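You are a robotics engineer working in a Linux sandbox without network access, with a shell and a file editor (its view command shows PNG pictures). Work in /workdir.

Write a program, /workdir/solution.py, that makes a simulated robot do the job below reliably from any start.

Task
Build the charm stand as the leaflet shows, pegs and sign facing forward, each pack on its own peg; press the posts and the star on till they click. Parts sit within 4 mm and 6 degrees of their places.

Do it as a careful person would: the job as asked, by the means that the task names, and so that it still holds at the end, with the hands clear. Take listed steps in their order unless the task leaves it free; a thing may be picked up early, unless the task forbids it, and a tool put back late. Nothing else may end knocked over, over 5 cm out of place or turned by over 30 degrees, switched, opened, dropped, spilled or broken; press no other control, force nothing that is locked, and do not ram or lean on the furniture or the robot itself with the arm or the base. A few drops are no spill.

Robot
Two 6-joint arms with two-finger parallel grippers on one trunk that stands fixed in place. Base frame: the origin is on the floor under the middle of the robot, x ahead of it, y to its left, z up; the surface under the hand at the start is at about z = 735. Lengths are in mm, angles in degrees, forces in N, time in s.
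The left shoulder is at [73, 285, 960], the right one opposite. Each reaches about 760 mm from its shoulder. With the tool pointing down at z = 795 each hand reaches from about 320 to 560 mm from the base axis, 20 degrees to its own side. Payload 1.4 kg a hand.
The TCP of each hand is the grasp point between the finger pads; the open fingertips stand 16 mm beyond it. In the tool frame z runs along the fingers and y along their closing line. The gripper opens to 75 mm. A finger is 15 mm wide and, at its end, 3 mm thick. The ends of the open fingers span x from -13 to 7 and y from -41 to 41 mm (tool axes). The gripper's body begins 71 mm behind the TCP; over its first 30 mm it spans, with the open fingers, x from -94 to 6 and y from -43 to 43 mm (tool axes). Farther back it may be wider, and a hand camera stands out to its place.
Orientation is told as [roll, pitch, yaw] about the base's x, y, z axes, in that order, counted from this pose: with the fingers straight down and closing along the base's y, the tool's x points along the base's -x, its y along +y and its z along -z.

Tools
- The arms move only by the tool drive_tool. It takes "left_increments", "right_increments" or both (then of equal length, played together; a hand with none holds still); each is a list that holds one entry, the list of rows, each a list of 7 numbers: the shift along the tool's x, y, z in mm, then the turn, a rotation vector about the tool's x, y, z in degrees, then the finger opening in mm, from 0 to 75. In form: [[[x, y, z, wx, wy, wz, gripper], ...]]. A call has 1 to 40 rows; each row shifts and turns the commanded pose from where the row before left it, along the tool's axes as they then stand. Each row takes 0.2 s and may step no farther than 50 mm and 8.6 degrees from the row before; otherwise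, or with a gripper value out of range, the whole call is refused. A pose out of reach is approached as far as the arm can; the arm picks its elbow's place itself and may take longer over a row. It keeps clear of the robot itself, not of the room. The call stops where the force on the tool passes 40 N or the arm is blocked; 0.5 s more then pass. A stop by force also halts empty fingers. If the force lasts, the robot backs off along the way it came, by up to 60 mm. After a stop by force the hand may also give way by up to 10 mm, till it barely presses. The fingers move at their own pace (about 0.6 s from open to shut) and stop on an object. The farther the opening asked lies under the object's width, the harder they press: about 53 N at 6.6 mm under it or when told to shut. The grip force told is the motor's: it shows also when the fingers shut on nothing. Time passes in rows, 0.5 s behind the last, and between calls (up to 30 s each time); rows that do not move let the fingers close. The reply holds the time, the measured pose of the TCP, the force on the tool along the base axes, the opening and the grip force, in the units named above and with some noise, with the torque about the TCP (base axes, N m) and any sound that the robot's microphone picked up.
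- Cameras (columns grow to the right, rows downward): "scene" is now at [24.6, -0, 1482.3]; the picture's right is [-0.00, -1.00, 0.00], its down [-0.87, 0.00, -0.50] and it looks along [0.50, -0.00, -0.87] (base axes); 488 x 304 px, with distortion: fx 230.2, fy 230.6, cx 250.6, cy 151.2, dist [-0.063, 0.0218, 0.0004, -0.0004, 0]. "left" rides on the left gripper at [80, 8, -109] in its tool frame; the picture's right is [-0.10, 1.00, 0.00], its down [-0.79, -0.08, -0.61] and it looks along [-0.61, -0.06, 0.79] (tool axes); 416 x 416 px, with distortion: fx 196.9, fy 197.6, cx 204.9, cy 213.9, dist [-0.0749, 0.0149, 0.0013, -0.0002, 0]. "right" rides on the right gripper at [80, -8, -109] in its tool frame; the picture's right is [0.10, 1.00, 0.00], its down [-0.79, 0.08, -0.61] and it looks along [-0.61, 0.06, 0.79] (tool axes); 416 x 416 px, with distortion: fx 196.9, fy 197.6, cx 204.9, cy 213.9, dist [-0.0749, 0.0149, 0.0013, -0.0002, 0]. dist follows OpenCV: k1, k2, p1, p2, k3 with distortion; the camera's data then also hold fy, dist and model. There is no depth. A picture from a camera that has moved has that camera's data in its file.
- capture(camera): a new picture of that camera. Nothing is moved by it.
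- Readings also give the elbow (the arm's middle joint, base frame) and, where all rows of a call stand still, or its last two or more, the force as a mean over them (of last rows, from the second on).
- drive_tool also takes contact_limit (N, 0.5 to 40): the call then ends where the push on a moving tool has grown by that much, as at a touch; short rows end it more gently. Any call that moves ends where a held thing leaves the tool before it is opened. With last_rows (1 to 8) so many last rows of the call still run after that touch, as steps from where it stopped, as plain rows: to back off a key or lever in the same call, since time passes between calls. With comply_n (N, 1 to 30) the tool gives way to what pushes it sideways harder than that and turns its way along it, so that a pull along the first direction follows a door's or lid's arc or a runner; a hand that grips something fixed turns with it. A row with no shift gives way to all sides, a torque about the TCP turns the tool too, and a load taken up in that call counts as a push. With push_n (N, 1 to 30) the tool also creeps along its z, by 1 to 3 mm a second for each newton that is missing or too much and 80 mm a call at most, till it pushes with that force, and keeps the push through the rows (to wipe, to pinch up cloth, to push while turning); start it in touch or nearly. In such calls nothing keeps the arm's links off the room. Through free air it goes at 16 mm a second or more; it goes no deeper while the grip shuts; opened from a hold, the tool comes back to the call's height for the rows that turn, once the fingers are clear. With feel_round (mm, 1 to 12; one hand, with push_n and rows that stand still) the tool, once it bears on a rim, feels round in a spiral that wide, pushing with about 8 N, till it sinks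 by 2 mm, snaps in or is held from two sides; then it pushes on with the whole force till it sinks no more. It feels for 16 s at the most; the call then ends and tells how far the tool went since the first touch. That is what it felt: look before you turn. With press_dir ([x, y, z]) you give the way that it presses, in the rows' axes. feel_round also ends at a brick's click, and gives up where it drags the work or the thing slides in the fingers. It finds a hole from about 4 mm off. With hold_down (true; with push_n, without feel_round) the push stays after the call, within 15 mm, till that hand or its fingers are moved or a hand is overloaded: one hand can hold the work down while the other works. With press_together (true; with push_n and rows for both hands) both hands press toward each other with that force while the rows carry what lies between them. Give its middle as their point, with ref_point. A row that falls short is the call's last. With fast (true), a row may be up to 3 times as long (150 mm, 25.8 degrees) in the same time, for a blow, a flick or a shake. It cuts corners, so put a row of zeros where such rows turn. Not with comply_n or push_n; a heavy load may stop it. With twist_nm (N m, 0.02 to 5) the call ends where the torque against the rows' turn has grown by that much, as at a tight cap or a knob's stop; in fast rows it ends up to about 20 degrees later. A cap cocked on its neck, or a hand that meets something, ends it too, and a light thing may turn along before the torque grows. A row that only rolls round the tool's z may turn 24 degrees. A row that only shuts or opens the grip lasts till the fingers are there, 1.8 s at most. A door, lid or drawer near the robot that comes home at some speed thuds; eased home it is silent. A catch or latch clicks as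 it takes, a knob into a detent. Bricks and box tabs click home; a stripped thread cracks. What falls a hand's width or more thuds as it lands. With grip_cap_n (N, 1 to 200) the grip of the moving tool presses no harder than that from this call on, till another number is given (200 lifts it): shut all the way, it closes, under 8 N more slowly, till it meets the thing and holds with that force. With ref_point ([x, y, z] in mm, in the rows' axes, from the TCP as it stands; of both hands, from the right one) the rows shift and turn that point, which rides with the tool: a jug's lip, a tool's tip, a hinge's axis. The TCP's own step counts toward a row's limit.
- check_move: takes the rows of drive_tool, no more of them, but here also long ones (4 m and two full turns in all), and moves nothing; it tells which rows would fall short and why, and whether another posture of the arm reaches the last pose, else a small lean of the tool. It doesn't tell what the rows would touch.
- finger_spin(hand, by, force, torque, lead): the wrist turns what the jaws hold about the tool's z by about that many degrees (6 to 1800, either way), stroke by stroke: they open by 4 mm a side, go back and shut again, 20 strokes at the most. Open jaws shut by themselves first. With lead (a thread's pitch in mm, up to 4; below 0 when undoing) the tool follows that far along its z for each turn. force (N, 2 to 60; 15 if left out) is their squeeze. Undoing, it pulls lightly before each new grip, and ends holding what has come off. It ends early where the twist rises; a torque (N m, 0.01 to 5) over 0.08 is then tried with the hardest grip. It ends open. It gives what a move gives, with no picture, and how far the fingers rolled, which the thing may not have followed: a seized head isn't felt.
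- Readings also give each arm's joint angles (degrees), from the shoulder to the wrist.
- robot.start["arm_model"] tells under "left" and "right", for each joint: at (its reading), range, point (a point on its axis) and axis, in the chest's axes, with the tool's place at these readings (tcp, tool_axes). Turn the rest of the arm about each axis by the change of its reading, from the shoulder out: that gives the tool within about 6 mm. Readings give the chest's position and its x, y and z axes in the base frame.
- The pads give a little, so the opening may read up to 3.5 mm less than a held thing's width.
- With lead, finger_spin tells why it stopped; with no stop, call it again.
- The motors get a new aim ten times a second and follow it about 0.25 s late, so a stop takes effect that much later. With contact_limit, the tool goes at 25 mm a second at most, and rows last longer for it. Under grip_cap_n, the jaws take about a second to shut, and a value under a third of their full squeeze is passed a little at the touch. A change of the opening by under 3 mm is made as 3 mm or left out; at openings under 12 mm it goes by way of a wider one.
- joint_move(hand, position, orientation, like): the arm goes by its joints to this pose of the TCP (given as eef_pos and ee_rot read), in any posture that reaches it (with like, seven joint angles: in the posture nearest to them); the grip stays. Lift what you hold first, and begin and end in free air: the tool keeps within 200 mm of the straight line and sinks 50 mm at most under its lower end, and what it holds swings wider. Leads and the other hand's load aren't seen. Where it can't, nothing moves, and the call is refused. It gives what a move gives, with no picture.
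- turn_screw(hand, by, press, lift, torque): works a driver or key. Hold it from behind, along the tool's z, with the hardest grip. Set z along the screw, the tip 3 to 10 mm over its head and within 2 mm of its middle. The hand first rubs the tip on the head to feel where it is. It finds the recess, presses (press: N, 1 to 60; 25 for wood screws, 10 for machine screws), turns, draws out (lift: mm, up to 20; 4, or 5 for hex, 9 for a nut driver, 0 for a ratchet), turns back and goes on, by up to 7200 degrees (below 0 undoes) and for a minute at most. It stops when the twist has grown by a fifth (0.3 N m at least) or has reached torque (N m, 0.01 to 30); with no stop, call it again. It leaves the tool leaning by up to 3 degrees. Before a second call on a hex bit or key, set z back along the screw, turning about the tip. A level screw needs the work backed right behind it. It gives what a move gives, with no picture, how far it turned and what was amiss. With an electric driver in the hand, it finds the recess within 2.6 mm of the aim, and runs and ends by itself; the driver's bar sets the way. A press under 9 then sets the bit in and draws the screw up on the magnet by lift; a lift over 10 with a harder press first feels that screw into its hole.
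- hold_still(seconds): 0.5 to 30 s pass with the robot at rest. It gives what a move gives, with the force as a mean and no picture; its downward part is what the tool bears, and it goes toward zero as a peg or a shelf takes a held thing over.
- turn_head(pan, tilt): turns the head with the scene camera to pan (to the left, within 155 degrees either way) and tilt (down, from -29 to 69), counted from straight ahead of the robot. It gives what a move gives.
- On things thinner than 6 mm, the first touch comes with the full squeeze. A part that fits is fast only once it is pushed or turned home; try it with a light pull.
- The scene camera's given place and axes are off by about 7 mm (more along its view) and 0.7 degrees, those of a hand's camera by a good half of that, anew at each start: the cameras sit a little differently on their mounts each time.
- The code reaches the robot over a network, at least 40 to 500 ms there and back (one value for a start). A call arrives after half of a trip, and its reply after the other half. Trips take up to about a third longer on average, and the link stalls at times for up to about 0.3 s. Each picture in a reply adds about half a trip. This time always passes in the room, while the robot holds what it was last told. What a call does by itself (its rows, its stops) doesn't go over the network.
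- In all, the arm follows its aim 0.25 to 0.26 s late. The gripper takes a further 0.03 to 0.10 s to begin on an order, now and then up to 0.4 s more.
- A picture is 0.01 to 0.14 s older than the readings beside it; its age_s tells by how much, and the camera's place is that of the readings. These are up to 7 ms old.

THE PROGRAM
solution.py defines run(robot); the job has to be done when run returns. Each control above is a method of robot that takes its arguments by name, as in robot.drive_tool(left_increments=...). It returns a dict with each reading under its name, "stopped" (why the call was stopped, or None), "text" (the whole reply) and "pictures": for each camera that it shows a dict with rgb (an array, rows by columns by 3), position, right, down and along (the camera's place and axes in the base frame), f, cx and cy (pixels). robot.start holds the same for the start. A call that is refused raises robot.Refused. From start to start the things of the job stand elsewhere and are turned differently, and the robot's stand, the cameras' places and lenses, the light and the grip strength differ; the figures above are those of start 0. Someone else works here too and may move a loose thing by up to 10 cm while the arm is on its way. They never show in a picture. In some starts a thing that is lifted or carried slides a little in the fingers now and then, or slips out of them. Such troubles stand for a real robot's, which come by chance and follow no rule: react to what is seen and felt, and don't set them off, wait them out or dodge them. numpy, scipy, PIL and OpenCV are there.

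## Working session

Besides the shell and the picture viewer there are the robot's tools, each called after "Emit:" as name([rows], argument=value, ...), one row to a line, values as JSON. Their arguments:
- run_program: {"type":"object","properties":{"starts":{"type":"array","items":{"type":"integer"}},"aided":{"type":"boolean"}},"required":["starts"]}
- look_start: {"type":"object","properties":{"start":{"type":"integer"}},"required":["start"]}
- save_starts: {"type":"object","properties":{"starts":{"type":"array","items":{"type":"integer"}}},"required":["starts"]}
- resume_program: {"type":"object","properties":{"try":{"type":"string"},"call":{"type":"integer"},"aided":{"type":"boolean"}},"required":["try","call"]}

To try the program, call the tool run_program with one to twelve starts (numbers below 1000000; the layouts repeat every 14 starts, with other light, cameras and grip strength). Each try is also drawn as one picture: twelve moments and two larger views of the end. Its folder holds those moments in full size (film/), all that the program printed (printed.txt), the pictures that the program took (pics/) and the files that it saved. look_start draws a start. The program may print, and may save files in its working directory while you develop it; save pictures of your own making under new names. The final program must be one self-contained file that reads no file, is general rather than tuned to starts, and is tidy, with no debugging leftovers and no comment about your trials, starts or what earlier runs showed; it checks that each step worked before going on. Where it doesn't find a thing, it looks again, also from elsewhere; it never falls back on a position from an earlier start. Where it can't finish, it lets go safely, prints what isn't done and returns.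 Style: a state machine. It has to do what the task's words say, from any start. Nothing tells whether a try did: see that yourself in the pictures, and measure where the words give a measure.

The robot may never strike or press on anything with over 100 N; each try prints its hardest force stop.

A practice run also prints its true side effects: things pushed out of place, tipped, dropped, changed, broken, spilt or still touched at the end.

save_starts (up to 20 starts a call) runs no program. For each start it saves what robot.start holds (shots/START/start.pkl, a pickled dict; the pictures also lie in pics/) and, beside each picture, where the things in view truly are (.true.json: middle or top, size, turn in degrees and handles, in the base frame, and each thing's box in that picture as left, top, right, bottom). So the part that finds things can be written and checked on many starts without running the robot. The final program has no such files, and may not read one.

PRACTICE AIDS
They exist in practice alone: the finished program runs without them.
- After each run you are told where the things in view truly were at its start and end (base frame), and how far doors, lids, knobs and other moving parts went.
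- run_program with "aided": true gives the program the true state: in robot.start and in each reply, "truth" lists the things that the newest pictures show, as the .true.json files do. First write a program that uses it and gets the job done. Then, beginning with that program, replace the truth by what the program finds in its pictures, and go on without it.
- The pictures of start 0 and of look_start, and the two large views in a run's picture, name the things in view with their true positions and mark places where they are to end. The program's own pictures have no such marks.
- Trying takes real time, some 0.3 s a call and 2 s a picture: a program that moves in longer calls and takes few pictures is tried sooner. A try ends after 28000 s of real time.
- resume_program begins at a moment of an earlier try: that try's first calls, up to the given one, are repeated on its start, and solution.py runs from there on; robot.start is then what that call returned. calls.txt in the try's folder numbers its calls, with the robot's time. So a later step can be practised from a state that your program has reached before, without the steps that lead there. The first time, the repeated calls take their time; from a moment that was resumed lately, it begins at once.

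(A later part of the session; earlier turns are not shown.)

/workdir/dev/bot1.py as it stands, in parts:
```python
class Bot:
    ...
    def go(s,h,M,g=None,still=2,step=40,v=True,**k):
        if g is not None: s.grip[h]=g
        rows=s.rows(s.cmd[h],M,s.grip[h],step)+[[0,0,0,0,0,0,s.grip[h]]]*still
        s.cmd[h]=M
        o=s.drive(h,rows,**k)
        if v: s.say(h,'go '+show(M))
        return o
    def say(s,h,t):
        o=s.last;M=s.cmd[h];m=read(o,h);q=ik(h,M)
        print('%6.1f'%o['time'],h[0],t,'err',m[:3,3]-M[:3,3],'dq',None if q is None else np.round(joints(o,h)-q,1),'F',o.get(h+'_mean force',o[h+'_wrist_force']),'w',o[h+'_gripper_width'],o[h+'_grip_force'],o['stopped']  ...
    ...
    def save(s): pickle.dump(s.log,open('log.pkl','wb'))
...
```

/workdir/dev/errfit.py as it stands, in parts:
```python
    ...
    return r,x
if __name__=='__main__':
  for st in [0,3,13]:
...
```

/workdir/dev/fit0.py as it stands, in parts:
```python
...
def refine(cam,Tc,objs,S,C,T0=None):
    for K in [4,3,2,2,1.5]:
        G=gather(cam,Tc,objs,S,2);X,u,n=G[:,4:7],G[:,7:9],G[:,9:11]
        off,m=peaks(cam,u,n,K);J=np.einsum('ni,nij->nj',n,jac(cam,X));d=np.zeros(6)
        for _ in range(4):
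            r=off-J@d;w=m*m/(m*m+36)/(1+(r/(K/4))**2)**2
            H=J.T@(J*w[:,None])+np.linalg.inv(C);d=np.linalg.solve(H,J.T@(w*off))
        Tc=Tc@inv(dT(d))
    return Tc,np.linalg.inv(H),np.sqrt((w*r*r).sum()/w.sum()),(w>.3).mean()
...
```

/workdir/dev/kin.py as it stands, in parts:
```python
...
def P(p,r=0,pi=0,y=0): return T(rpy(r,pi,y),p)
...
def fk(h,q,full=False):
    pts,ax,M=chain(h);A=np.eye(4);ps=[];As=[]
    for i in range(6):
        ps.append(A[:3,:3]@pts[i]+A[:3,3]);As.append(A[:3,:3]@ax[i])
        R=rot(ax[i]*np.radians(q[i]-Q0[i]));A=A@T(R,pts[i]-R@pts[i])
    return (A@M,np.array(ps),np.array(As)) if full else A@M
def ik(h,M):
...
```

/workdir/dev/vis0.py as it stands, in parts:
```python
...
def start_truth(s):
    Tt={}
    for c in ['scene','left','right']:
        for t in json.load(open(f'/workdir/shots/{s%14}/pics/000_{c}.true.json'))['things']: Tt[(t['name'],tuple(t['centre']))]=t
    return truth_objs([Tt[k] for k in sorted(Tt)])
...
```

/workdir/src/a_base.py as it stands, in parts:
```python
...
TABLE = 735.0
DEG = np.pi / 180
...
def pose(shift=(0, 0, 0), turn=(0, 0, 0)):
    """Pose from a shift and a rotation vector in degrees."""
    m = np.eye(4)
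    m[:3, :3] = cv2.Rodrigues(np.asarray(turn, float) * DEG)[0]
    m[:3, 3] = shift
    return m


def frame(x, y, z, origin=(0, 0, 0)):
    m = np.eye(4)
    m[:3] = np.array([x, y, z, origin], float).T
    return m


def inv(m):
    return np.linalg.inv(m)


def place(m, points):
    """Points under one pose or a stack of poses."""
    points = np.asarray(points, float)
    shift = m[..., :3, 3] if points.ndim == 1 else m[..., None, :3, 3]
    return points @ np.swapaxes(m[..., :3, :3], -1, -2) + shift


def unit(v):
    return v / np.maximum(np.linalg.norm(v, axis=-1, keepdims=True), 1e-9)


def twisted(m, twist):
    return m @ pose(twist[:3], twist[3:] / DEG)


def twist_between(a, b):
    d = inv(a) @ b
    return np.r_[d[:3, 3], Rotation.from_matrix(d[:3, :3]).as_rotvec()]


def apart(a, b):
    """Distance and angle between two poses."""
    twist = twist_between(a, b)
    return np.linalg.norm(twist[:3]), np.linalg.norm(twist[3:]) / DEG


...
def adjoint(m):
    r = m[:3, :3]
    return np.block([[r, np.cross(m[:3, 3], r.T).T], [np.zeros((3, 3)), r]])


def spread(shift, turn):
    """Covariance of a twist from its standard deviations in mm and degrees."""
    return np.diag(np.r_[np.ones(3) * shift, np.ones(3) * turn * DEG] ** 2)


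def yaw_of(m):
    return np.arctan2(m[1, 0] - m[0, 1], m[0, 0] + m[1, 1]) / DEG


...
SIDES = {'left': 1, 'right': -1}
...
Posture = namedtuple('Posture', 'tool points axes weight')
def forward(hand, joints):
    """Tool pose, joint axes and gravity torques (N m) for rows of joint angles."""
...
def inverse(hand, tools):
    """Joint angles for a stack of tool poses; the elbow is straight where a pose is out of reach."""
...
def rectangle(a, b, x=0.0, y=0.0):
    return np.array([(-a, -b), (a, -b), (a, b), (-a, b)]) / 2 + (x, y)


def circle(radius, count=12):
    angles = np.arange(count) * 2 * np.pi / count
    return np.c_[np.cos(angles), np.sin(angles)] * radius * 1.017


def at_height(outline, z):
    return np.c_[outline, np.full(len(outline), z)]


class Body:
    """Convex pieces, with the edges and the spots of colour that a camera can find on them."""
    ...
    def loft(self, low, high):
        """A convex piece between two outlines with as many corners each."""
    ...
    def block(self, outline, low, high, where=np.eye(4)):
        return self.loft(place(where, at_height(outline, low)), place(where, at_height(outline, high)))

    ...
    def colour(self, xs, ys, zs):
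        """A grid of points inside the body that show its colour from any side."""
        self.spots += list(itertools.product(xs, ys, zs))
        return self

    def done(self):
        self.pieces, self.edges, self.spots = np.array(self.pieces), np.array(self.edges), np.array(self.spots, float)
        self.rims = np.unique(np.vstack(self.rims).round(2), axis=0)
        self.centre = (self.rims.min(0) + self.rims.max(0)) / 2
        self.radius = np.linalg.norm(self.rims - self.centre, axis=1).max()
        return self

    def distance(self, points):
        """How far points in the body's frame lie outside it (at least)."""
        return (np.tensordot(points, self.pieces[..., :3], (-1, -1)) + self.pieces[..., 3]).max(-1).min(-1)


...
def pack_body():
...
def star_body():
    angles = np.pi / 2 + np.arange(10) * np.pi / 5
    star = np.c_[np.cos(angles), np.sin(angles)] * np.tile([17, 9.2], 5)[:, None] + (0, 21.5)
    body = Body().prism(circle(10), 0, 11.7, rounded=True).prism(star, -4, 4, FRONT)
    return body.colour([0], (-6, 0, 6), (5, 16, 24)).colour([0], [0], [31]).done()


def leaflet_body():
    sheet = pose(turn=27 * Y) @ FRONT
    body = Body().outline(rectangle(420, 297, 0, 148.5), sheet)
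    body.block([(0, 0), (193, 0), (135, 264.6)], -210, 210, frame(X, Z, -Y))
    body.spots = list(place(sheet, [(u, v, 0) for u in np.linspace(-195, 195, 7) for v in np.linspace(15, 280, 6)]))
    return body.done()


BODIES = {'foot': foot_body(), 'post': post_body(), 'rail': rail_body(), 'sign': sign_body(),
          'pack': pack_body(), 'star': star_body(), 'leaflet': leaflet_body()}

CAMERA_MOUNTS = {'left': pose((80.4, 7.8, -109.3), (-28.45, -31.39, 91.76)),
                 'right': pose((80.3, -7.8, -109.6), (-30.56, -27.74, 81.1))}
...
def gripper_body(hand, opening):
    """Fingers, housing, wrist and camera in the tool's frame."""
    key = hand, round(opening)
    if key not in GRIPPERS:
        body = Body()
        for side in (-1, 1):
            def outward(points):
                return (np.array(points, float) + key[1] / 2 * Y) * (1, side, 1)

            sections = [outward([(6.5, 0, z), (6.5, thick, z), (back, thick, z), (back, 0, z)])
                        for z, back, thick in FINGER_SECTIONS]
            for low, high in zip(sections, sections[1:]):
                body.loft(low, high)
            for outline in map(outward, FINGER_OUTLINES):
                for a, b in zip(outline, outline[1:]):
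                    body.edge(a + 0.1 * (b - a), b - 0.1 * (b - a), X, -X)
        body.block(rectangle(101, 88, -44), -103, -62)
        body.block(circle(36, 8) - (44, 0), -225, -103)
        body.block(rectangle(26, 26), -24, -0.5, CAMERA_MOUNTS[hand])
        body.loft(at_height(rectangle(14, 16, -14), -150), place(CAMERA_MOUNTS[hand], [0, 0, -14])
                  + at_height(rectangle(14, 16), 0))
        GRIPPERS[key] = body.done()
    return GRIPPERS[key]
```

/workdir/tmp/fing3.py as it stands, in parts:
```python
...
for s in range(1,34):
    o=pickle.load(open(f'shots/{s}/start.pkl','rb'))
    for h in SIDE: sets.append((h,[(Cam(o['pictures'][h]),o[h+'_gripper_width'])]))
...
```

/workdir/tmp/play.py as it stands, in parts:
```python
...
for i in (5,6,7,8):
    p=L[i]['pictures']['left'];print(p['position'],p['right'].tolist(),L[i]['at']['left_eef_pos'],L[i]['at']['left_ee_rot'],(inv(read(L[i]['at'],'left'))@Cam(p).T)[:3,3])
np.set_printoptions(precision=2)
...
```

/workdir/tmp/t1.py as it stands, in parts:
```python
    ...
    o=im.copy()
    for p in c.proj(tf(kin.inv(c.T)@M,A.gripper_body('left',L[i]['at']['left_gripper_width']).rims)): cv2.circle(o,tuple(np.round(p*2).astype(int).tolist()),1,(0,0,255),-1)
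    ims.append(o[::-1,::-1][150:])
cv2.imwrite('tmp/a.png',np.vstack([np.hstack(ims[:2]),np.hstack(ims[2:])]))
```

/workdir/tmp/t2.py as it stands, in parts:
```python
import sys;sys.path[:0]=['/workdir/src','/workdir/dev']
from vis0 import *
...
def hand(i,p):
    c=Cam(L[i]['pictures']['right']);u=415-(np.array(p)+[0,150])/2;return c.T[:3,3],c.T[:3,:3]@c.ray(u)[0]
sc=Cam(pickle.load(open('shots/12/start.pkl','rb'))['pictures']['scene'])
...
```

```bash
cd /workdir/src
python3 - <<'E'
s=open('a_base.py').read()
s=s.replace("""        body.loft(at_height(rectangle(14, 16, -14), -150), place(CAMERA_MOUNTS[hand], [0, 0, -14])
                  + at_height(rectangle(14, 16), 0))
""","""        body.block(rectangle(100, 20, 35, 4 * SIDES[hand]), -130, -110)
""")
s=s.replace("""          'pack': pack_body(), 'star': star_body(), 'leaflet': leaflet_body()}
""","""          'pack': pack_body(), 'star': star_body(), 'leaflet': leaflet_body()}
PLATFORM = Body().block(rectangle(120, 880, 108), TABLE, 852).done()
""")
open('a_base.py','w').write(s)
E
cat > b_vision.py <<'E'
from a_base import *  # dev


# ---------------------------------------------------------------- pictures

# Each colour is a stretch in (log red/green, log blue/green), counted from the mat's colour.
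COLOURS = {'mat': [(0.03, -0.04), (-0.08, 0.1)], 'white': [(0.11, -0.14), (0.15, -0.19)],
           'wood': [(0.23, -0.33), (0.42, -0.66)], 'gold': [(0.24, -0.48), (0.36, -1.0)],
           'yellow': [(0.28, -0.65), (0.42, -2.0)], 'red': [(0.85, 0.02), (1.9, 0.2)],
           'pink': [(0.32, -0.03), (0.75, 0.08)], 'purple': [(0.22, 0.2), (0.55, 0.65)],
           'blue': [(-0.24, 0.26), (-0.9, 0.65)], 'teal': [(-0.25, -0.13), (-1.0, -0.14)],
           'green': [(-0.14, -0.33), (-0.7, -0.8)]}
DIRECTIONS = 12

Marks = namedtuple('Marks', 'points along edge weight spots share')
Fit = namedtuple('Fit', 'pose covariance edges colour share')


class Picture:
    """One camera picture, with its lens and the maps that models are scored on."""

    def __init__(self, data):
        self.focal = np.array([data['f'], data.get('fy', data['f'])])
        self.middle = np.array([data['cx'], data['cy']])
        self.lens = np.array(data['dist'], float)
        u, _, v = np.linalg.svd(np.array([data['right'], data['down'], data['along']]).T)
        self.given = frame(*(u @ v).T, data['position'])
        rgb = np.asarray(data['rgb'], np.float32)
        self.size = np.array(rgb.shape[1::-1])
        self.light = 255 * (rgb / 255) ** 2.2
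        self.log = np.log(rgb + 10)
        self.chroma = cv2.GaussianBlur(self.log[..., [0, 2]] - self.log[..., [1]], (0, 0), 0.6)
        self.mat = None
        self.maps = {}

    def project(self, points):
        depth = np.maximum(points[..., 2], 1e-3)
        x, y = points[..., 0] / depth, points[..., 1] / depth
        r2 = np.minimum(x * x + y * y, 4)
        k1, k2, p1, p2, k3 = self.lens
        gain = 1 + r2 * (k1 + r2 * (k2 + r2 * k3))
        return np.stack([x * gain + 2 * p1 * x * y + p2 * (r2 + 2 * x * x),
                         y * gain + p1 * (r2 + 2 * y * y) + 2 * p2 * x * y], -1) * self.focal + self.middle

    def on_plane(self, camera, pixels, z):
        """Where the pixels' rays meet the level plane at that height; far away if they don't."""
        flat = (np.asarray(pixels, float) - self.middle) / self.focal
        rays = at_height(cv2.undistortPoints(flat[:, None], np.eye(3), self.lens)[:, 0], 1) @ camera[:3, :3].T
        return camera[:3, 3] + rays * (abs(camera[2, 3] - z) / np.maximum(-rays[:, 2], 1e-3))[:, None]

    def shows(self, points):
        pixels = self.project(points)
        return (points[:, 2] > 20) & (pixels > 4).all(1) & (pixels < self.size - 5).all(1)

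    def lookup(self, layers, pixels, layer=0, outside=0.25):
        at = np.round(pixels).astype(int)
        inside = (at >= 0).all(-1) & (at < self.size).all(-1)
        at = np.clip(at, 0, self.size - 1)
        return np.where(inside, layers[layer, at[..., 1], at[..., 0]], outside)

    def edge_maps(self, blur):
        """For each direction, how clearly an edge lies across it (0 to 1)."""
        if 'edges' not in self.maps:
            grey = self.log.mean(2, keepdims=True)
            smooth = cv2.GaussianBlur(0.6 * grey + 1.6 * (self.log - grey), (0, 0), 0.7)
            dx, dy = cv2.Sobel(smooth, -1, 1, 0) / 8, cv2.Sobel(smooth, -1, 0, 1) / 8
            xx, xy, yy = (dx * dx).sum(2), (dx * dy).sum(2), (dy * dy).sum(2)
            self.maps['edges'] = []
            for angle in np.arange(DIRECTIONS, dtype=np.float32) * np.float32(np.pi / DIRECTIONS):
                c, s = np.cos(angle), np.sin(angle)
                power = np.maximum(xx * c * c + 2 * xy * c * s + yy * s * s, 0)
                power *= (power / (xx + yy + 1e-9)) ** 6
                self.maps['edges'].append(power / (power + 0.035 ** 2))
        if blur not in self.maps:
            layers = np.array([cv2.GaussianBlur(layer, (0, 0), blur) for layer in self.maps['edges']])
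            self.maps[blur] = np.minimum(layers * (1 + blur ** 2 / 2) ** 0.5, 1)
        return self.maps[blur]

    def colour_map(self, colour, blur=0.5):
        """How well each pixel agrees with a colour, against the colour that suits it best (0 to 1)."""
        if 'misfits' not in self.maps:
            chroma, misfits = self.chroma - self.mat.astype(np.float32), {}
            for name, ends in COLOURS.items():
                a, b = np.float32(ends)
                t = np.clip((chroma - a) @ (b - a) / ((b - a) @ (b - a)), 0, 1)
                misfits[name] = np.linalg.norm(chroma - a - t[..., None] * (b - a), axis=2)
            least = np.min(list(misfits.values()), 0)
            self.maps['misfits'] = {name: misfit - least for name, misfit in misfits.items()}
        if (colour, blur) not in self.maps:
            agreement = np.exp(-(self.maps['misfits'][colour] / 0.09) ** 2)
            self.maps[colour, blur] = cv2.GaussianBlur(agreement, (0, 0), blur)[None]
        return self.maps[colour, blur]

    def nearest_edges(self, pixels, normals, reach):
        """Offset along each normal to the edge found there, and that edge's contrast."""
        steps = np.arange(-reach - 1, reach + 1.01, 0.5)
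        profile = 0
        for aside in (-1, 0, 1):
            at = (pixels + aside * normals[:, ::-1] * (-1, 1))[:, None] + normals[:, None] * steps[:, None]
            profile = profile + cv2.remap(self.light, np.float32(at), None, cv2.INTER_CUBIC,
                                          borderMode=cv2.BORDER_REPLICATE) / 3
        slope = np.linalg.norm(profile[:, 3:] - profile[:, :-3], axis=2) / 1.5
        slope = slope / np.sqrt(np.maximum(profile.mean((1, 2)), 8) / 60)[:, None]
        steps = (steps[3:] + steps[:-3])[1:-1] / 2
        before, here, after = slope[:, :-2], slope[:, 1:-1], slope[:, 2:]
        merit = ((here >= before) & (here > after)) * np.minimum(here, 15) * np.exp(-0.5 * (steps / (0.6 * reach)) ** 2)
        best = np.arange(len(pixels)), merit.argmax(1)
        a, b, c = before[best], here[best], after[best]
        found = merit[best] > 0
        return found * (steps[best[1]] + 0.25 * (a - c) / np.minimum(a - 2 * b + c, -1e-6)), found * b


def screens(body, seen_from, grow=0.0):
    """A body's pieces as planes in a camera's frame, for telling what they hide."""
    planes = body.pieces @ inv(seen_from)
    planes[..., 3] -= grow
    return planes


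def hidden(points, planes):
    if not len(planes) or not len(points):
        return np.zeros(len(points), bool)
    rate = np.tensordot(points, planes[..., :3], (1, 2))
    crossing = -planes[..., 3] / np.where(abs(rate) < 1e-9, 1e-9, rate)
    enter = np.where(rate < 0, crossing, 0).max(2)
    leave = np.where(rate >= 0, crossing, 1).min(2)
    return (np.maximum(enter, 0) < np.minimum(leave, 1)).any(1)


def visible_marks(picture, body, seen, others, step):
    """Points on the body's edges, `step` pixels apart, and its spots, as far as the camera sees them."""
    a, b, normal, other_normal, rounded = np.split(body.edges, [3, 6, 9, 12], 1)
    view = inv(seen)[:3, 3] - (a + b) / 2
    facing, other_facing = (normal * view).sum(1), (other_normal * view).sum(1)
    outline = facing * other_facing < 0
    shown = np.where(rounded[:, 0] > 0, outline, np.maximum(facing, other_facing) > 0)
    length = np.linalg.norm(picture.project(place(seen, a)) - picture.project(place(seen, b)), axis=1)
    counts = np.clip(np.round(length / step), 1, 80).astype(int) * shown
    edge = np.repeat(np.arange(len(counts)), counts)
    fraction = (np.arange(len(edge)) - np.repeat(np.cumsum(counts) - counts, counts) + 0.5) / counts[edge]
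    points = a[edge] + (b - a)[edge] * fraction[:, None]
    own = ~hidden(place(seen, points), screens(body, seen, -0.15))
    points, edge = points[own], edge[own]
    weight = np.where(outline[edge], 1.0, 0.4) * np.minimum(length / np.maximum(counts, 1) / step, 1)[edge]
    spots = body.spots.reshape(-1, 3)
    every = place(seen, np.r_[points, spots])
    clear = picture.shows(every)
    clear[clear] = ~hidden(every[clear], others)
    clear, clear_spots = clear[:len(points)], clear[len(points):]
    return Marks(points[clear], unit(b - a)[edge[clear]], edge[clear], weight[clear], spots[clear_spots],
                 weight[clear].sum() / max(weight.sum(), 1e-6))


def pixel_motion(picture, seen, points):
    """Pixels of points on a body, and how they change with a twist of that body."""
    pixels = picture.project(place(seen, points))
    shift = np.stack([picture.project(place(seen, points + 0.01 * axis)) - pixels for axis in np.eye(3)], -1) / 0.01
    return pixels, np.concatenate([shift, np.cross(points[:, None], shift)], -1)


def edge_normals(picture, seen, marks):
    along = picture.project(place(seen, marks.points + 0.1 * marks.along)) - picture.project(place(seen, marks.points))
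    return unit(along)[:, ::-1] * (1, -1)


def agreement(picture, colour, marks, normals, pixels, blur):
    """Edge and colour scores for sets of pixels, which hold the edge points first and then the spots."""
    count = len(marks.points)
    direction = np.round(np.arctan2(normals[:, 1], normals[:, 0]) / np.pi * DIRECTIONS).astype(int) % DIRECTIONS
    edges = picture.lookup(picture.edge_maps(blur), pixels[..., :count, :], direction) @ marks.weight / marks.weight.sum()
    if not len(marks.spots):
        return edges, np.full_like(edges, 0.5)
    return edges, picture.lookup(picture.colour_map(colour, blur), pixels[..., count:, :]).mean(-1)


def search_pose(picture, colour, marks, seen, covariance, random):
    """The best twist of the body within its uncertainty, by shrinking clouds of samples."""
    pixels, motion = pixel_motion(picture, seen, np.r_[marks.points, marks.spots])
    root = np.linalg.cholesky(covariance)
    motion = motion @ root
    doubt = np.linalg.norm(motion, axis=(1, 2)).mean()
    if doubt < 0.8:
        return np.zeros(6)
    normals = edge_normals(picture, seen, marks)
    cloud = random.normal(size=(int(np.clip(300 * doubt, 400, 4000)), 6))
    for blur in [b for b in (4.0, 4.0, 2.5, 2.5, 1.5, 1.5, 0.7, 0.7) if b < max(doubt / 1.5, 1.6)]:
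        edges, hue = agreement(picture, colour, marks, normals, pixels + np.tensordot(cloud, motion, (1, 2)), blur)
        best = cloud[np.argsort(0.003 * (cloud ** 2).sum(1) - edges - 0.4 * hue)[:30]]
        cloud = np.r_[best, np.repeat(best, 16, 0) + random.normal(size=(480, 6)) * min(0.8 * blur / doubt, 0.5)]
    return root @ best[0]


def fit_body(picture, body, colour, seen, covariance, others, random):
    """Fits a body to a picture from its expected pose in the camera's frame; None if too little shows."""
    size = picture.focal[0] * body.radius / np.linalg.norm(place(seen, body.centre))
    marks = visible_marks(picture, body, seen, others, np.clip(size / 12, 2, 8))
    if marks.weight.sum() < 6:
        return None
    twist = search_pose(picture, colour, marks, seen, covariance, random)
    prior = np.linalg.inv(covariance)
    for reach in (3, 2, 1.5, 1.5):
        fitted = twisted(seen, twist)
        marks = visible_marks(picture, body, fitted, others, 2)
        if marks.weight.sum() < 6:
            return None
        pixels, motion = pixel_motion(picture, fitted, marks.points)
        normals = edge_normals(picture, fitted, marks)
        offsets, contrast = picture.nearest_edges(pixels, normals, reach)
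        slope = np.einsum('ni,nij->nj', normals, motion)
        shared_error = 0.15 ** 2 + 0.2 ** 2 * (slope[:, :3] ** 2).sum(1)
        change = np.zeros(6)
        for _ in range(4):
            misfit = (offsets - slope @ change) / (reach / 4)
            weight = marks.weight ** 0.5 * contrast ** 2 / (contrast ** 2 + 36) / (1 + misfit ** 2) ** 2 / 0.4 ** 2
            if reach < 2:
                weight /= 1 + shared_error * np.bincount(marks.edge, weight)[marks.edge]
            information = prior + slope.T @ (slope * weight[:, None])
            change = np.linalg.solve(information, slope.T @ (weight * offsets) - prior @ twist)
        twist = twist_between(seen, twisted(fitted, change))
    fitted = twisted(seen, twist)
    pixels = picture.project(place(fitted, np.r_[marks.points, marks.spots]))
    return Fit(fitted, np.linalg.inv(information), *agreement(picture, colour, marks, normals, pixels, 0.7), marks.share)


def merit(fit):
    return -1.0 if fit is None else fit.edges + 0.4 * fit.colour


def convincing(fit):
    return fit is not None and fit.edges > 0.3 and fit.colour > 0.3 and merit(fit) > 0.6


def rough_places(picture, camera, body, colour, rests, others, taken, inside):
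    """Likely poses of a body that rests on the table in one of the given ways, best first."""
    rows, columns = np.nonzero((picture.colour_map(colour, 1.0)[0] > 0.45) & ~taken)
    if not len(rows):
        return []
    free = np.float32(~taken)[None]
    found = []
    for rest, yaws in rests:
        middle = place(rest, body.spots.mean(0))
        cell = np.clip(body.radius / 20, 3, 10)
        seeds = picture.on_plane(camera, np.c_[columns, rows], TABLE + middle[2])
        seeds = np.unique(np.round(seeds[inside(seeds), :2] / cell), axis=0) * cell
        tiles = np.unique(seeds // 150, axis=0, return_inverse=True)[1].ravel()
        for tile, yaw in itertools.product(np.unique(tiles), yaws):
            spots = at_height(seeds[tiles == tile], TABLE)
            centre = spots.mean(0)
            turned = pose(centre, yaw * Z) @ pose(-middle * (1, 1, 0)) @ rest
            seen = inv(camera) @ turned
            size = picture.focal[0] * body.radius / np.linalg.norm(seen[:3, 3])
            marks = visible_marks(picture, body, seen, [], max(size / 6, 2.5))
            if marks.weight.sum() < 4:
                continue
            points = place(seen, np.r_[marks.points, marks.spots]) + ((spots - centre) @ camera[:3, :3])[:, None]
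            pixels = picture.project(points)
            edges, hue = agreement(picture, colour, marks, edge_normals(picture, seen, marks), pixels, 1.5)
            score = edges + 0.6 * hue - 0.25 * (1 - picture.lookup(free, pixels).mean(-1))
            found += [(score[i], pose(spots[i] - centre) @ turned) for i in np.argsort(-score)[:3]]
    found.sort(key=lambda entry: -entry[0])
    chosen = []
    for _, candidate in found[:150]:
        near = [apart(candidate, other) for other in chosen]
        if not any(d < 6 and a < 20 for d, a in near) and sum(d < 15 for d, _ in near) < 4:
            chosen.append(candidate)
            if len(chosen) == 10:
                break
    return chosen
E
cat > c_belief.py <<'E'
from b_vision import *  # dev


# ---------------------------------------------------------------- belief

# Standard deviations of what makes an arm's true pose differ from its readings.
ARM_DOUBTS = {'offset': [0.5, 0.7, 1.3, 3.5, 1.5, 2.5],             # joint zeros
              'wander': [0.05, 0.05, 0.07, 0.15, 0.15, 0.15],       # what changes from posture to posture
              'flex': [0.01, 0.06, 0.08, 0.3, 1.0, 0.01],           # degrees per N m
              'slack': [0.25],                                      # roll, by the side that the weight pulls to
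              'base': [14, 4, 4, 0.4 * DEG, 0.8 * DEG, 0.01 * DEG],
              'mount': [2.2, 2.2, 5, 0.25 * DEG, 0.25 * DEG, 0.25 * DEG]}
USUAL_FLEX = np.array([0, 0.08, 0.05, 0.45, 0, 0])
SCENE_DOUBTS = [5, 5, 9, 0.5 * DEG, 0.5 * DEG, 0.5 * DEG]
MARGIN_HIDDEN = 1.5


class Part:
    """A part and what it rides on: None for the table, a hand's name, or the foot."""

    def __init__(self, kind, colour):
        self.kind, self.colour, self.body = kind, colour, BODIES[kind]
        self.carrier, self.local = None, None
        self.fit = None
        self.misses = 0

    def __str__(self):
        return f'{self.colour} pack' if self.kind == 'pack' else self.kind

    @property
    def loose(self):
        return self.carrier is None and self.kind not in ('foot', 'leaflet')


class Belief:
    """Kalman filter over the arms' errors, the cameras' mounts and the parts' poses."""

    def __init__(self, parts):
        self.parts = parts
        doubts = {(hand, name): values for hand in SIDES for name, values in ARM_DOUBTS.items()}
        doubts['scene'] = SCENE_DOUBTS
        doubts.update({part: [1.0] * 6 for part in parts})
        ends = np.cumsum([len(values) for values in doubts.values()])
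        self.slot = {key: slice(end - len(values), end) for (key, values), end in zip(doubts.items(), ends)}
        self.state = np.zeros(ends[-1])
        self.covariance = np.diag(np.concatenate(list(doubts.values())) ** 2)
        self.joints, self.opening, self.mats = {}, {}, {}
        self.random = np.random.default_rng(0)

    def __getitem__(self, key):
        return self.state[self.slot[key]]

    def known(self):
        return [part for part in self.parts if part.local is not None]

    # -- arms

    def bend(self, hand, joints):
        """True joint angles less their readings, with the weight's torques."""
        weight = forward(hand, joints).weight
        bend = self[hand, 'offset'] + self[hand, 'wander'] + weight * (USUAL_FLEX + self[hand, 'flex'])
        bend[:, 5] += self[hand, 'slack'] * np.tanh(weight[:, 5] / 0.05)
        return bend, weight

    def base(self, hand):
        shoulder = pose((60, 300 * SIDES[hand], 960))
        return twisted(shoulder, self[hand, 'base']) @ inv(shoulder)

    def posture(self, hand, joints):
        """Where the arm truly is at these readings."""
        true, base = forward(hand, joints + self.bend(hand, joints)[0]), self.base(hand)
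        return Posture(base @ true.tool, place(base, true.points), true.axes @ base[:3, :3].T, true.weight)

    def joints_for(self, hand, tools, rough=False):
        """The readings at which the tool truly has these poses."""
        true = inverse(hand, inv(self.base(hand)) @ tools)
        joints = true - self.bend(hand, self.joints[hand] if rough else true)[0]
        return joints if rough else true - self.bend(hand, joints)[0]

    def read(self, hand, joints, opening):
        moved = np.linalg.norm(joints - self.joints.get(hand, joints))
        self.joints[hand], self.opening[hand] = joints, opening
        if moved > 0.3:
            self.let_wander(hand, np.exp(-moved / 20))

    def let_wander(self, hand, kept):
        slot = self.slot[hand, 'wander']
        self.state[slot] *= kept
        self.covariance[slot] *= kept
        self.covariance[:, slot] *= kept
        self.covariance[slot, slot] += np.diag(np.square(ARM_DOUBTS['wander'])) * (1 - kept ** 2)

    # -- poses, each with its twist in the world per unit of the state

    def tool_slope(self, hand):
        joints = self.joints[hand]
        tool, points, axes, weight = (value[0] for value in self.posture(hand, joints))
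        screws = np.c_[np.cross(points, axes), axes].T * DEG
        slope = np.zeros((6, len(self.state)))
        slope[:, self.slot[hand, 'offset']] = slope[:, self.slot[hand, 'wander']] = screws
        slope[:, self.slot[hand, 'flex']] = screws * weight
        slope[:, self.slot[hand, 'slack']] = screws[:, 5:] * np.tanh(weight[5] / 0.05)
        slope[:, self.slot[hand, 'base']] = adjoint(pose((60, 300 * SIDES[hand], 960)))
        return tool, slope

    def slope(self, thing):
        if thing is None:
            return np.eye(4), np.zeros((6, len(self.state)))
        if thing in SIDES:
            return self.tool_slope(thing)
        carrier, slope = self.slope(thing.carrier)
        slope[:, self.slot[thing]] = adjoint(carrier @ thing.local)
        return carrier @ thing.local, slope

    def camera_slope(self, picture):
        hand = picture.camera
        carrier, slope = self.slope(hand if hand in SIDES else None)
        key, mount = ((hand, 'mount'), CAMERA_MOUNTS[hand]) if hand in SIDES else ('scene', picture.given)
        camera = twisted(carrier @ mount, self[key])
        slope[:, self.slot[key]] = adjoint(camera)
        return camera, slope

    def where(self, thing):
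        if thing is None:
            return np.eye(4)
        if thing in SIDES:
            return self.posture(thing, self.joints[thing]).tool[0]
        return self.where(thing.carrier) @ thing.local

    def relation(self, reference, thing):
        """One frame seen from another, its slope (a twist in its own axes) and its covariance."""
        slope = adjoint(inv(thing[0])) @ (thing[1] - reference[1])
        return inv(reference[0]) @ thing[0], slope, slope @ self.covariance @ slope.T + spread(0.02, 0.005)

    # -- updates

    def shift(self, change):
        self.state += change
        for part in self.known():
            part.local = twisted(part.local, self[part])
            self[part][:] = 0

    def observe(self, slope, misfit, deviations):
        cross = self.covariance @ slope.T
        gain = cross @ np.linalg.inv(slope @ cross + np.diag(np.square(deviations)))
        self.covariance -= gain @ cross.T
        self.covariance = (self.covariance + self.covariance.T) / 2
        self.shift(gain @ misfit)

    def put(self, part, carrier, local, covariance):
        """Starts a part's pose afresh."""
        slot = self.slot[part]
        part.carrier, part.local, part.misses = carrier, local, 0
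        self.covariance[slot] = self.covariance[:, slot] = 0
        self.covariance[slot, slot] = covariance

    def loosen(self, part, covariance):
        self.covariance[self.slot[part], self.slot[part]] += covariance

    def hand_over(self, part, carrier):
        """Lets a part ride on something else from where it is."""
        part.local, slope, _ = self.relation(self.slope(carrier), self.slope(part))
        part.carrier = carrier
        slot = self.slot[part]
        self.covariance[slot] = slope @ self.covariance
        self.covariance[:, slot] = self.covariance @ slope.T

    def tie(self, part, reference, local, shift, turn, axes=np.eye(4)):
        """Tells the filter that a part lies at `local` on `reference`, with these deviations along `axes`."""
        now, slope, _ = self.relation(self.slope(reference), self.slope(part))
        rows = adjoint(inv(axes))
        self.observe(rows @ slope, rows @ twist_between(now, local), np.diag(spread(shift, turn)) ** 0.5)

    # -- pictures

    def arm_screens(self, hand, camera):
        """What an arm hides from a camera."""
        true = self.posture(hand, self.joints[hand])
        own = np.linalg.norm(true.tool[0, :3, 3] - camera[:3, 3]) < 160
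        planes = screens(gripper_body(hand, self.opening[hand]), inv(camera) @ true.tool[0], 1.2 if own else 12)
        if own:
            return planes[:6]
        links = Body()
        for a, b in zip(true.points[0, :4], true.points[0, 1:5]):
            z = unit(b - a)
            x = unit(np.cross(z, (0.1, 1, 0.1)))
            links.block(circle(60, 8), -45, np.linalg.norm(b - a) + 45, frame(x, np.cross(z, x), z, a))
        return np.r_[planes, np.array(links.pieces) @ camera]

    def prepare(self, data, camera_name):
        picture = Picture(data)
        picture.camera = camera_name
        camera = self.camera_slope(picture)[0]
        picture.arms = {hand: self.arm_screens(hand, camera) for hand in SIDES}
        if camera_name not in self.mats:
            grid = np.array(list(itertools.product(range(240, 620, 12), range(-480, 400, 12), [TABLE])))
            points = place(inv(camera), grid)
            points = points[picture.shows(points)]
            pixels = picture.project(points[~hidden(points, self.others(picture, None))]).astype(int)
            self.mats[camera_name] = np.median(picture.chroma[pixels[:, 1], pixels[:, 0]], 0)
        picture.mat = self.mats[camera_name]
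        return picture

    def others(self, picture, part, near=None):
        """All that may hide a part: the arms and the other parts."""
        camera = inv(self.camera_slope(picture)[0])
        planes = list(picture.arms.values())
        for other in self.known():
            seen = camera @ self.where(other)
            if other is not part and (near is None or self.in_line(seen, other.body, near, part.body)):
                planes.append(screens(other.body, seen, -0.15))
        return np.concatenate(planes)

    @staticmethod
    def in_line(seen, body, other_seen, other_body):
        a, b = place(seen, body.centre), place(other_seen, other_body.centre)
        width = sum(np.arcsin(min((r + 15) / np.linalg.norm(c), 1)) for r, c in ((body.radius, a), (other_body.radius, b)))
        return np.arccos(np.clip(unit(a) @ unit(b), -1, 1)) < width

    def absorb(self, relate, fit):
        """Takes in a fit that was made with the prior that `relate` gives."""
        _, slope, prior = relate()
        gain = self.covariance @ slope.T @ np.linalg.inv(prior)
        self.covariance -= gain @ (prior - fit.covariance) @ gain.T
        self.covariance = (self.covariance + self.covariance.T) / 2
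        for _ in range(2):
            self.shift(gain @ twist_between(relate()[0], fit.pose))

    def fit_fingers(self, picture):
        """Finds how the camera sits on its hand, from the outline of the empty fingers."""
        hand = picture.camera

        def relate():
            return self.relation(self.camera_slope(picture), self.slope(hand))

        seen, _, prior = relate()
        fit = fit_body(picture, gripper_body(hand, self.opening[hand]), None, seen, prior, [], self.random)
        if fit is not None and fit.edges > 0.5:
            self.absorb(relate, fit)
            picture.arms[hand] = self.arm_screens(hand, self.camera_slope(picture)[0])
        return fit

    def track(self, picture, part, jump=None):
        """Follows a part in a picture. With `jump`, it may have moved by that much since it was last seen."""
        def relate():
            return self.relation(self.camera_slope(picture), self.slope(part))

        seen, _, prior = relate()
        if not picture.shows(place(seen, part.body.rims[::5])).any():
            return None
        others = self.others(picture, part, seen)
        fit = fit_body(picture, part.body, part.colour, seen, prior, others, self.random)
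        if jump is not None:
            wide = fit_body(picture, part.body, part.colour, seen, prior + jump, others, self.random)
            if convincing(wide):
                moved = twist_between(seen, wide.pose)
                odd = moved @ np.linalg.solve(prior + wide.covariance, moved) > 22
                if not convincing(fit) or (odd and merit(wide) > merit(fit) + 0.005):
                    self.loosen(part, jump)
                    fit = wide
        if convincing(fit) and fit.share > 0.15:
            self.absorb(relate, fit)
            part.misses = 0
        elif fit is not None and fit.share > 0.6:
            part.misses += 1
        return fit

    def track_all(self, picture, jumps={}):
        """Follows every part in view, the large and near ones first."""
        eye = self.camera_slope(picture)[0][:3, 3]

        def prominence(part):
            size = part.body.radius / np.linalg.norm(place(self.where(part), part.body.centre) - eye)
            return part.kind == 'foot', part not in jumps, size

        for part in sorted(self.known(), key=prominence, reverse=True):
            part.fit = None if part.kind == 'leaflet' else self.track(picture, part, jumps.get(part))

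    def find(self, picture, part, rests, near=None):
        """Looks all over the table (or round `near`) for a part; returns the best fit and the world pose."""
        camera = self.camera_slope(picture)[0]
        taken = np.zeros(picture.size[::-1], np.uint8)
        for other in self.known():
            for corners in other.body.corners if other is not part else []:
                points = place(inv(camera) @ self.where(other), corners)
                if points[:, 2].min() > 10:
                    cv2.fillConvexPoly(taken, cv2.convexHull(np.int32(picture.project(points).round())), 1)
        others = self.others(picture, part)

        def inside(points):
            keep = (points[:, 0] > 150) & (points[:, 0] < 900) & (abs(points[:, 1]) < 660)
            if near is not None:
                keep &= np.linalg.norm(points[:, :2] - near[:2], axis=1) < 200
            keep[keep] = ~hidden(place(inv(camera), points[keep]), np.concatenate(list(picture.arms.values())))
            return keep

        best = None, None
        for rough in rough_places(picture, camera, part.body, part.colour, rests, others, taken > 0, inside):
            if part.kind != 'leaflet' and any(overlap(part.body, rough, other.body, self.where(other)) > 6
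                                              for other in self.known() if other is not part):
                continue
            seen = inv(camera) @ rough
            fit = fit_body(picture, part.body, part.colour, seen, level_doubt(part, rough, 3, 6, 1.5),
                           self.others(picture, part, seen), self.random)
            if fit is not None and fit.share > 0.35 and merit(fit) > merit(best[0]):
                best = fit, level(part.body, camera @ fit.pose, rough)
        return best


def level_doubt(part, at, shift, turn, height=0.1):
    """Covariance of a twist of a part that slides and turns on the table."""
    axes = adjoint(inv(at) @ pose(place(at, part.body.centre)))
    return axes @ spread((shift, shift, height), (0.05, 0.05, turn)) @ axes.T


def level(body, at, rest):
    """The pose `rest`, slid and turned on the table to agree with `at`."""
    centre, wanted = place(rest, body.centre), place(at, body.centre)
    return pose((*wanted[:2], centre[2]), yaw_of(at @ inv(rest)) * Z) @ pose(-centre) @ rest


def gap(body, poses, other, other_pose, beyond=40.0):
    """The least distance between a body, at any of its poses, and another body; `beyond` at the most."""
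    relative = inv(other_pose) @ np.reshape(poses, (-1, 4, 4))
    relative = relative[other.distance(place(relative, body.centre)) < body.radius + beyond]
    least = beyond
    for a, b, poses in ((body, other, relative), (other, body, inv(relative))):
        points = place(poses, a.rims).reshape(-1, 3)
        points = points[((points > b.rims.min(0) - least) & (points < b.rims.max(0) + least)).all(1)]
        if len(points):
            least = min(least, b.distance(points).min())
    return least


def overlap(body, at, other, other_pose):
    """How deep two bodies would stand in each other."""
    inner = other.distance(place(inv(other_pose) @ at, body.spots)).min()
    return -min(gap(body, at, other, other_pose, 0), inner)
E
cat > /workdir/tmp/t3.py <<'E'
import sys;sys.path[:0]=['/workdir/src','/workdir/dev']
from c_belief import *
import pickle,time,vis0,kin
np.set_printoptions(precision=2,suppress=True,linewidth=170)
def mkparts():
    return [Part('foot','wood'),Part('leaflet','white'),Part('sign','teal'),Part('rail','white'),Part('rail','white')]+[Part('pack',c) for c in 'red blue green purple pink yellow'.split()]+[Part('post','wood') for _ in range(4)]+[Part('star','gold')]
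def rd(B,o):
    for h in SIDES: B.read(h,inverse(h,kin.read(o,h))[0],o[h+'_gripper_width'])
YAWS={'foot':range(-40,41,8),'leaflet':range(-30,31,6),'sign':range(-64,65,8),'rail':range(-64,65,8),'pack':range(-75,76,15),'post':range(-45,45,15),'star':range(-60,61,30)}
def err(B,p,truth):
    c=[(np.linalg.norm(M[:2,3]-B.where(p)[:2,3]),M) for k,M,n in truth if k==p.kind and (k!='pack' or p.colour in n)]
    if not c: return None
    M=min(c,key=lambda x:x[0])[1];y=yaw_of(inv(M)@B.where(p))
    return np.r_[B.where(p)[:3,3]-M[:3,3],(y+45)%90-45 if p.kind=='post' else y]
def draw(B,pic,rgb,k=3):
    im=cv2.resize(np.ascontiguousarray(rgb[:,:,::-1]),None,fx=k,fy=k,interpolation=cv2.INTER_CUBIC);cam=B.camera_slope(pic)[0]
    for p in B.known():
        seen=inv(cam)@B.where(p);m=visible_marks(pic,p.body,seen,B.others(pic,p,seen),5/k)
        for u in pic.project(place(seen,m.points)):
            x,y=np.round((u+.5)*k-.5).astype(int);im[y:y+2,x:x+2]=(0,0,255) if p.kind!='pack' else (0,255,0)
    return im
if __name__=='__main__':
  ims=[]
  for s in eval(sys.argv[1]):
    o=pickle.load(open(f'shots/{s}/start.pkl','rb'));B=Belief(mkparts());rd(B,o);t=time.time()
    pic=B.prepare(o['pictures']['scene'],'scene');truth=vis0.start_truth(s);out=[]
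    for p in B.parts:
        fit,at=B.find(pic,p,[(np.eye(4),YAWS[p.kind])])
        if convincing(fit): B.put(p,None,at,np.eye(6));e=err(B,p,truth);out.append('%s %.2f/%.2f/%.1f %s'%(str(p)[:4],fit.edges,fit.colour,fit.share,'' if e is None else '[%d %d]'%(np.linalg.norm(e[:2]),e[3])))
        else: out.append(str(p)[:4]+' --'+('' if fit is None else '%.2f/%.2f'%(fit.edges,fit.colour)))
    print(s,'%.1fs'%(time.time()-t),' | '.join(out));ims.append(draw(B,pic,o['pictures']['scene']['rgb'],2))
  if len(ims)%2: ims.append(ims[0]*0)
  cv2.imwrite('tmp/a.png',np.vstack([np.hstack(ims[i:i+2]) for i in range(0,len(ims),2)]))
E
cd /workdir; python3 tmp/t3.py "[12,4,13,8]"
```

```text
12 9.8s foot 0.93/0.99/1.0 [9 0] | leaf 0.86/0.88/1.0  | sign 0.92/0.84/1.0 [10 0] | rail 0.85/1.00/1.0 [10 0] | rail 0.84/1.00/1.0 [10 0] | red  0.90/0.85/1.0 [11 -2] | blue 0.67/0.93/0.7 [9 8] | gree 0.77/0.97/1.0 [9 0] | purp 0.69/1.00/1.0 [10 4] | pink 0.91/0.82/0.4 [147 0] | yell 0.87/0.88/1.0 [10 0] | post 0.83/0.99/1.0 [11 6] | post 0.82/1.00/1.0 [10 0] | post 0.81/0.99/1.0 [10 -15] | post 0.79/1.00/0.9 [11 -3] | star 0.80/0.95/1.0 [10 13]
4 10.4s foot 0.93/1.00/1.0  | leaf 0.84/0.92/1.0  | sign 0.88/0.88/1.0 [4 0] | rail 0.78/1.00/1.0 [5 0] | rail 0.78/1.00/1.0 [5 0] | red  0.66/0.67/1.0 [4 13] | blue 0.77/0.89/1.0 [6 0] | gree 0.74/0.96/1.0 [2 0] | purp 0.67/1.00/1.0 [4 2] | pink 0.75/1.00/1.0 [4 0] | yell 0.87/0.89/1.0 [5 1] | post 0.80/0.94/1.0 [3 -15] | post 0.76/0.97/1.0 [5 3] | post 0.77/0.99/1.0 [5 -2] | post 0.71/0.97/1.0 [5 1] | star 0.75/0.88/1.0 [4 -34]
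13 6.1s foot --0.26/0.12 | leaf 0.86/0.79/0.6  | sign --0.34/0.40 | rail 0.67/1.00/0.5 [63 0] | rail 0.50/0.97/0.5 [273 16] | red  0.82/0.42/1.0 [2 0] | blue 0.64/0.86/0.5 [18 50] | gree 0.81/0.34/0.8 [4 0] | purp 0.79/1.00/1.0 [2 -6] | pink 0.63/0.88/0.8 [71 38] | yell --0.83/0.21 | post 0.73/0.53/0.9 [114 -39] | post 0.79/0.42/1.0 [2 -9] | post --0.32/0.13 | post --0.32/0.13 | star --
8 10.8s foot 0.56/0.44/0.7 [116 -7] | leaf 0.66/0.92/0.6  | sign --0.17/0.07 | rail 0.80/1.00/0.6 [2 0] | rail 0.51/1.00/0.5 [505 -12] | red  0.84/0.84/1.0 [14 6] | blue 0.70/0.89/1.0 [12 3] | gree 0.77/0.99/1.0 [10 6] | purp -- | pink 0.79/0.81/0.5 [160 42] | yell 0.84/0.91/1.0 [10 13] | post 0.81/0.98/1.0 [11 -4] | post 0.78/0.98/1.0 [12 -5] | post 0.73/0.97/1.0 [11 -33] | post 0.66/0.40/1.0 [135 -7] | star 0.75/0.89/1.0 [15 -48]
```

View /workdir/tmp/a.png

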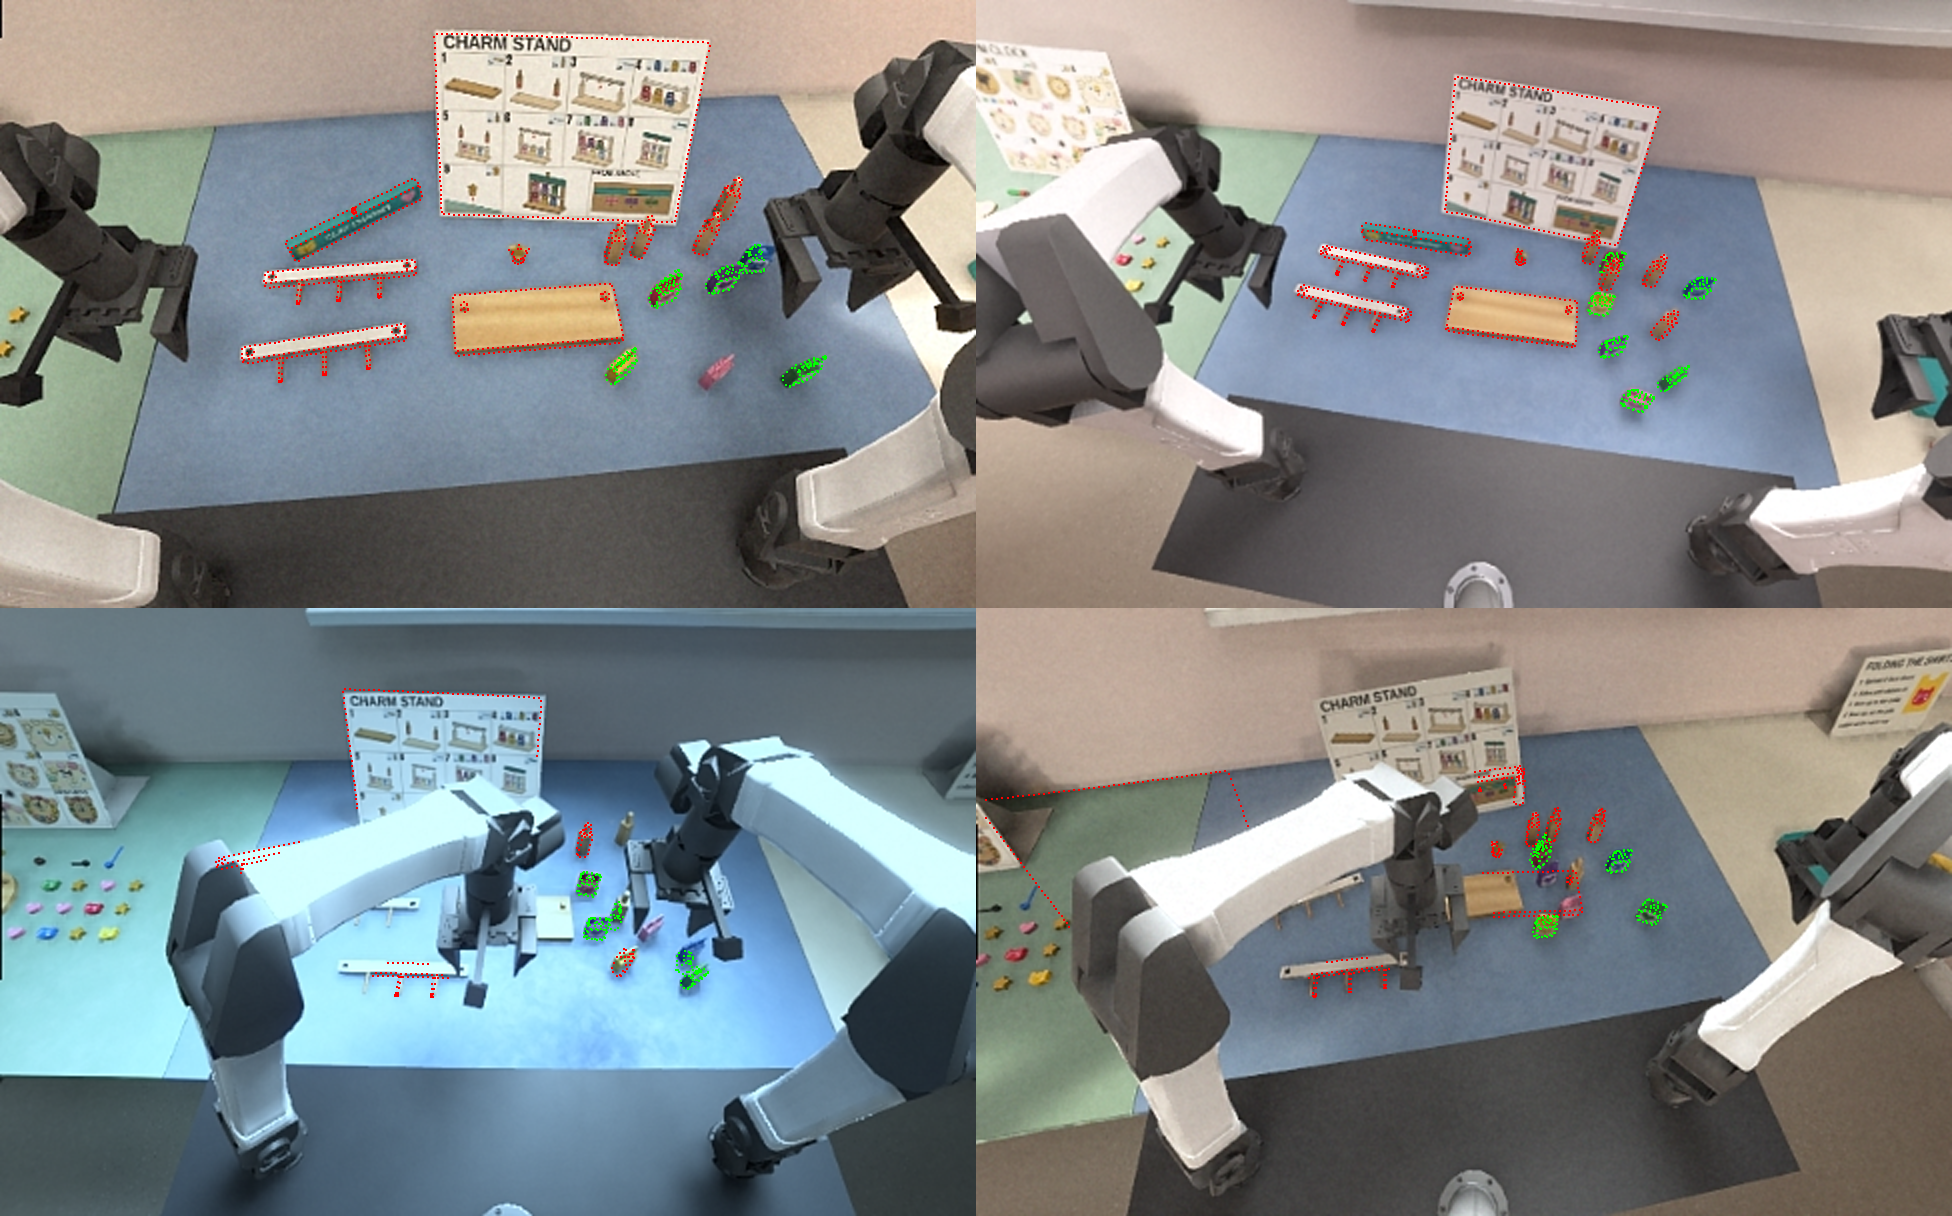

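```bash
cd /workdir; cat > tmp/exp.py <<'E'
def run(robot):
    import sys;sys.stdout=open('out.txt','w')
    b=Bot(robot);h='right'
    b.go('left',P([230,480,960],0,0,0),v=False)
    out=[]
    for M in [P([455,100,850],0,-55,0),P([400,-200,850],0,-20,0)]:
        b.go(h,M,30,still=4,v=False)
        q=ik(h,M)
        for d in [0]+[.2]*8+[-.2]*14+[.4]*7+[-1.6,.1,-.1,1.0,.1,.1,.1,.1,.1,.1]:
            q=q+d;b.go(h,fk(h,q),still=3,v=False);out.append(np.r_[q,ik(h,read(b.last,h))])
    np.save('steps.npy',np.array(out))
    A=P([400,-200,900],0,-20,0)
    b.go(h,A,still=3)
    o=robot.joint_move(hand=h,position=[410,-200,900],orientation=[0,-20,0],like=b.last[h+'_joint angles']);b.last=o;b.cmd[h]=P([410,-200,900],0,-20,0);b.say(h,'jm')
    for d in [20,-20,20,-20]:
        b.go(h,P([410+d,-200+d,900+d],0,-20,0),still=3)
    sys.stdout.flush()
E
cat dev/kin.py dev/bot1.py tmp/exp.py > solution.py
```

```text
(no output)
```

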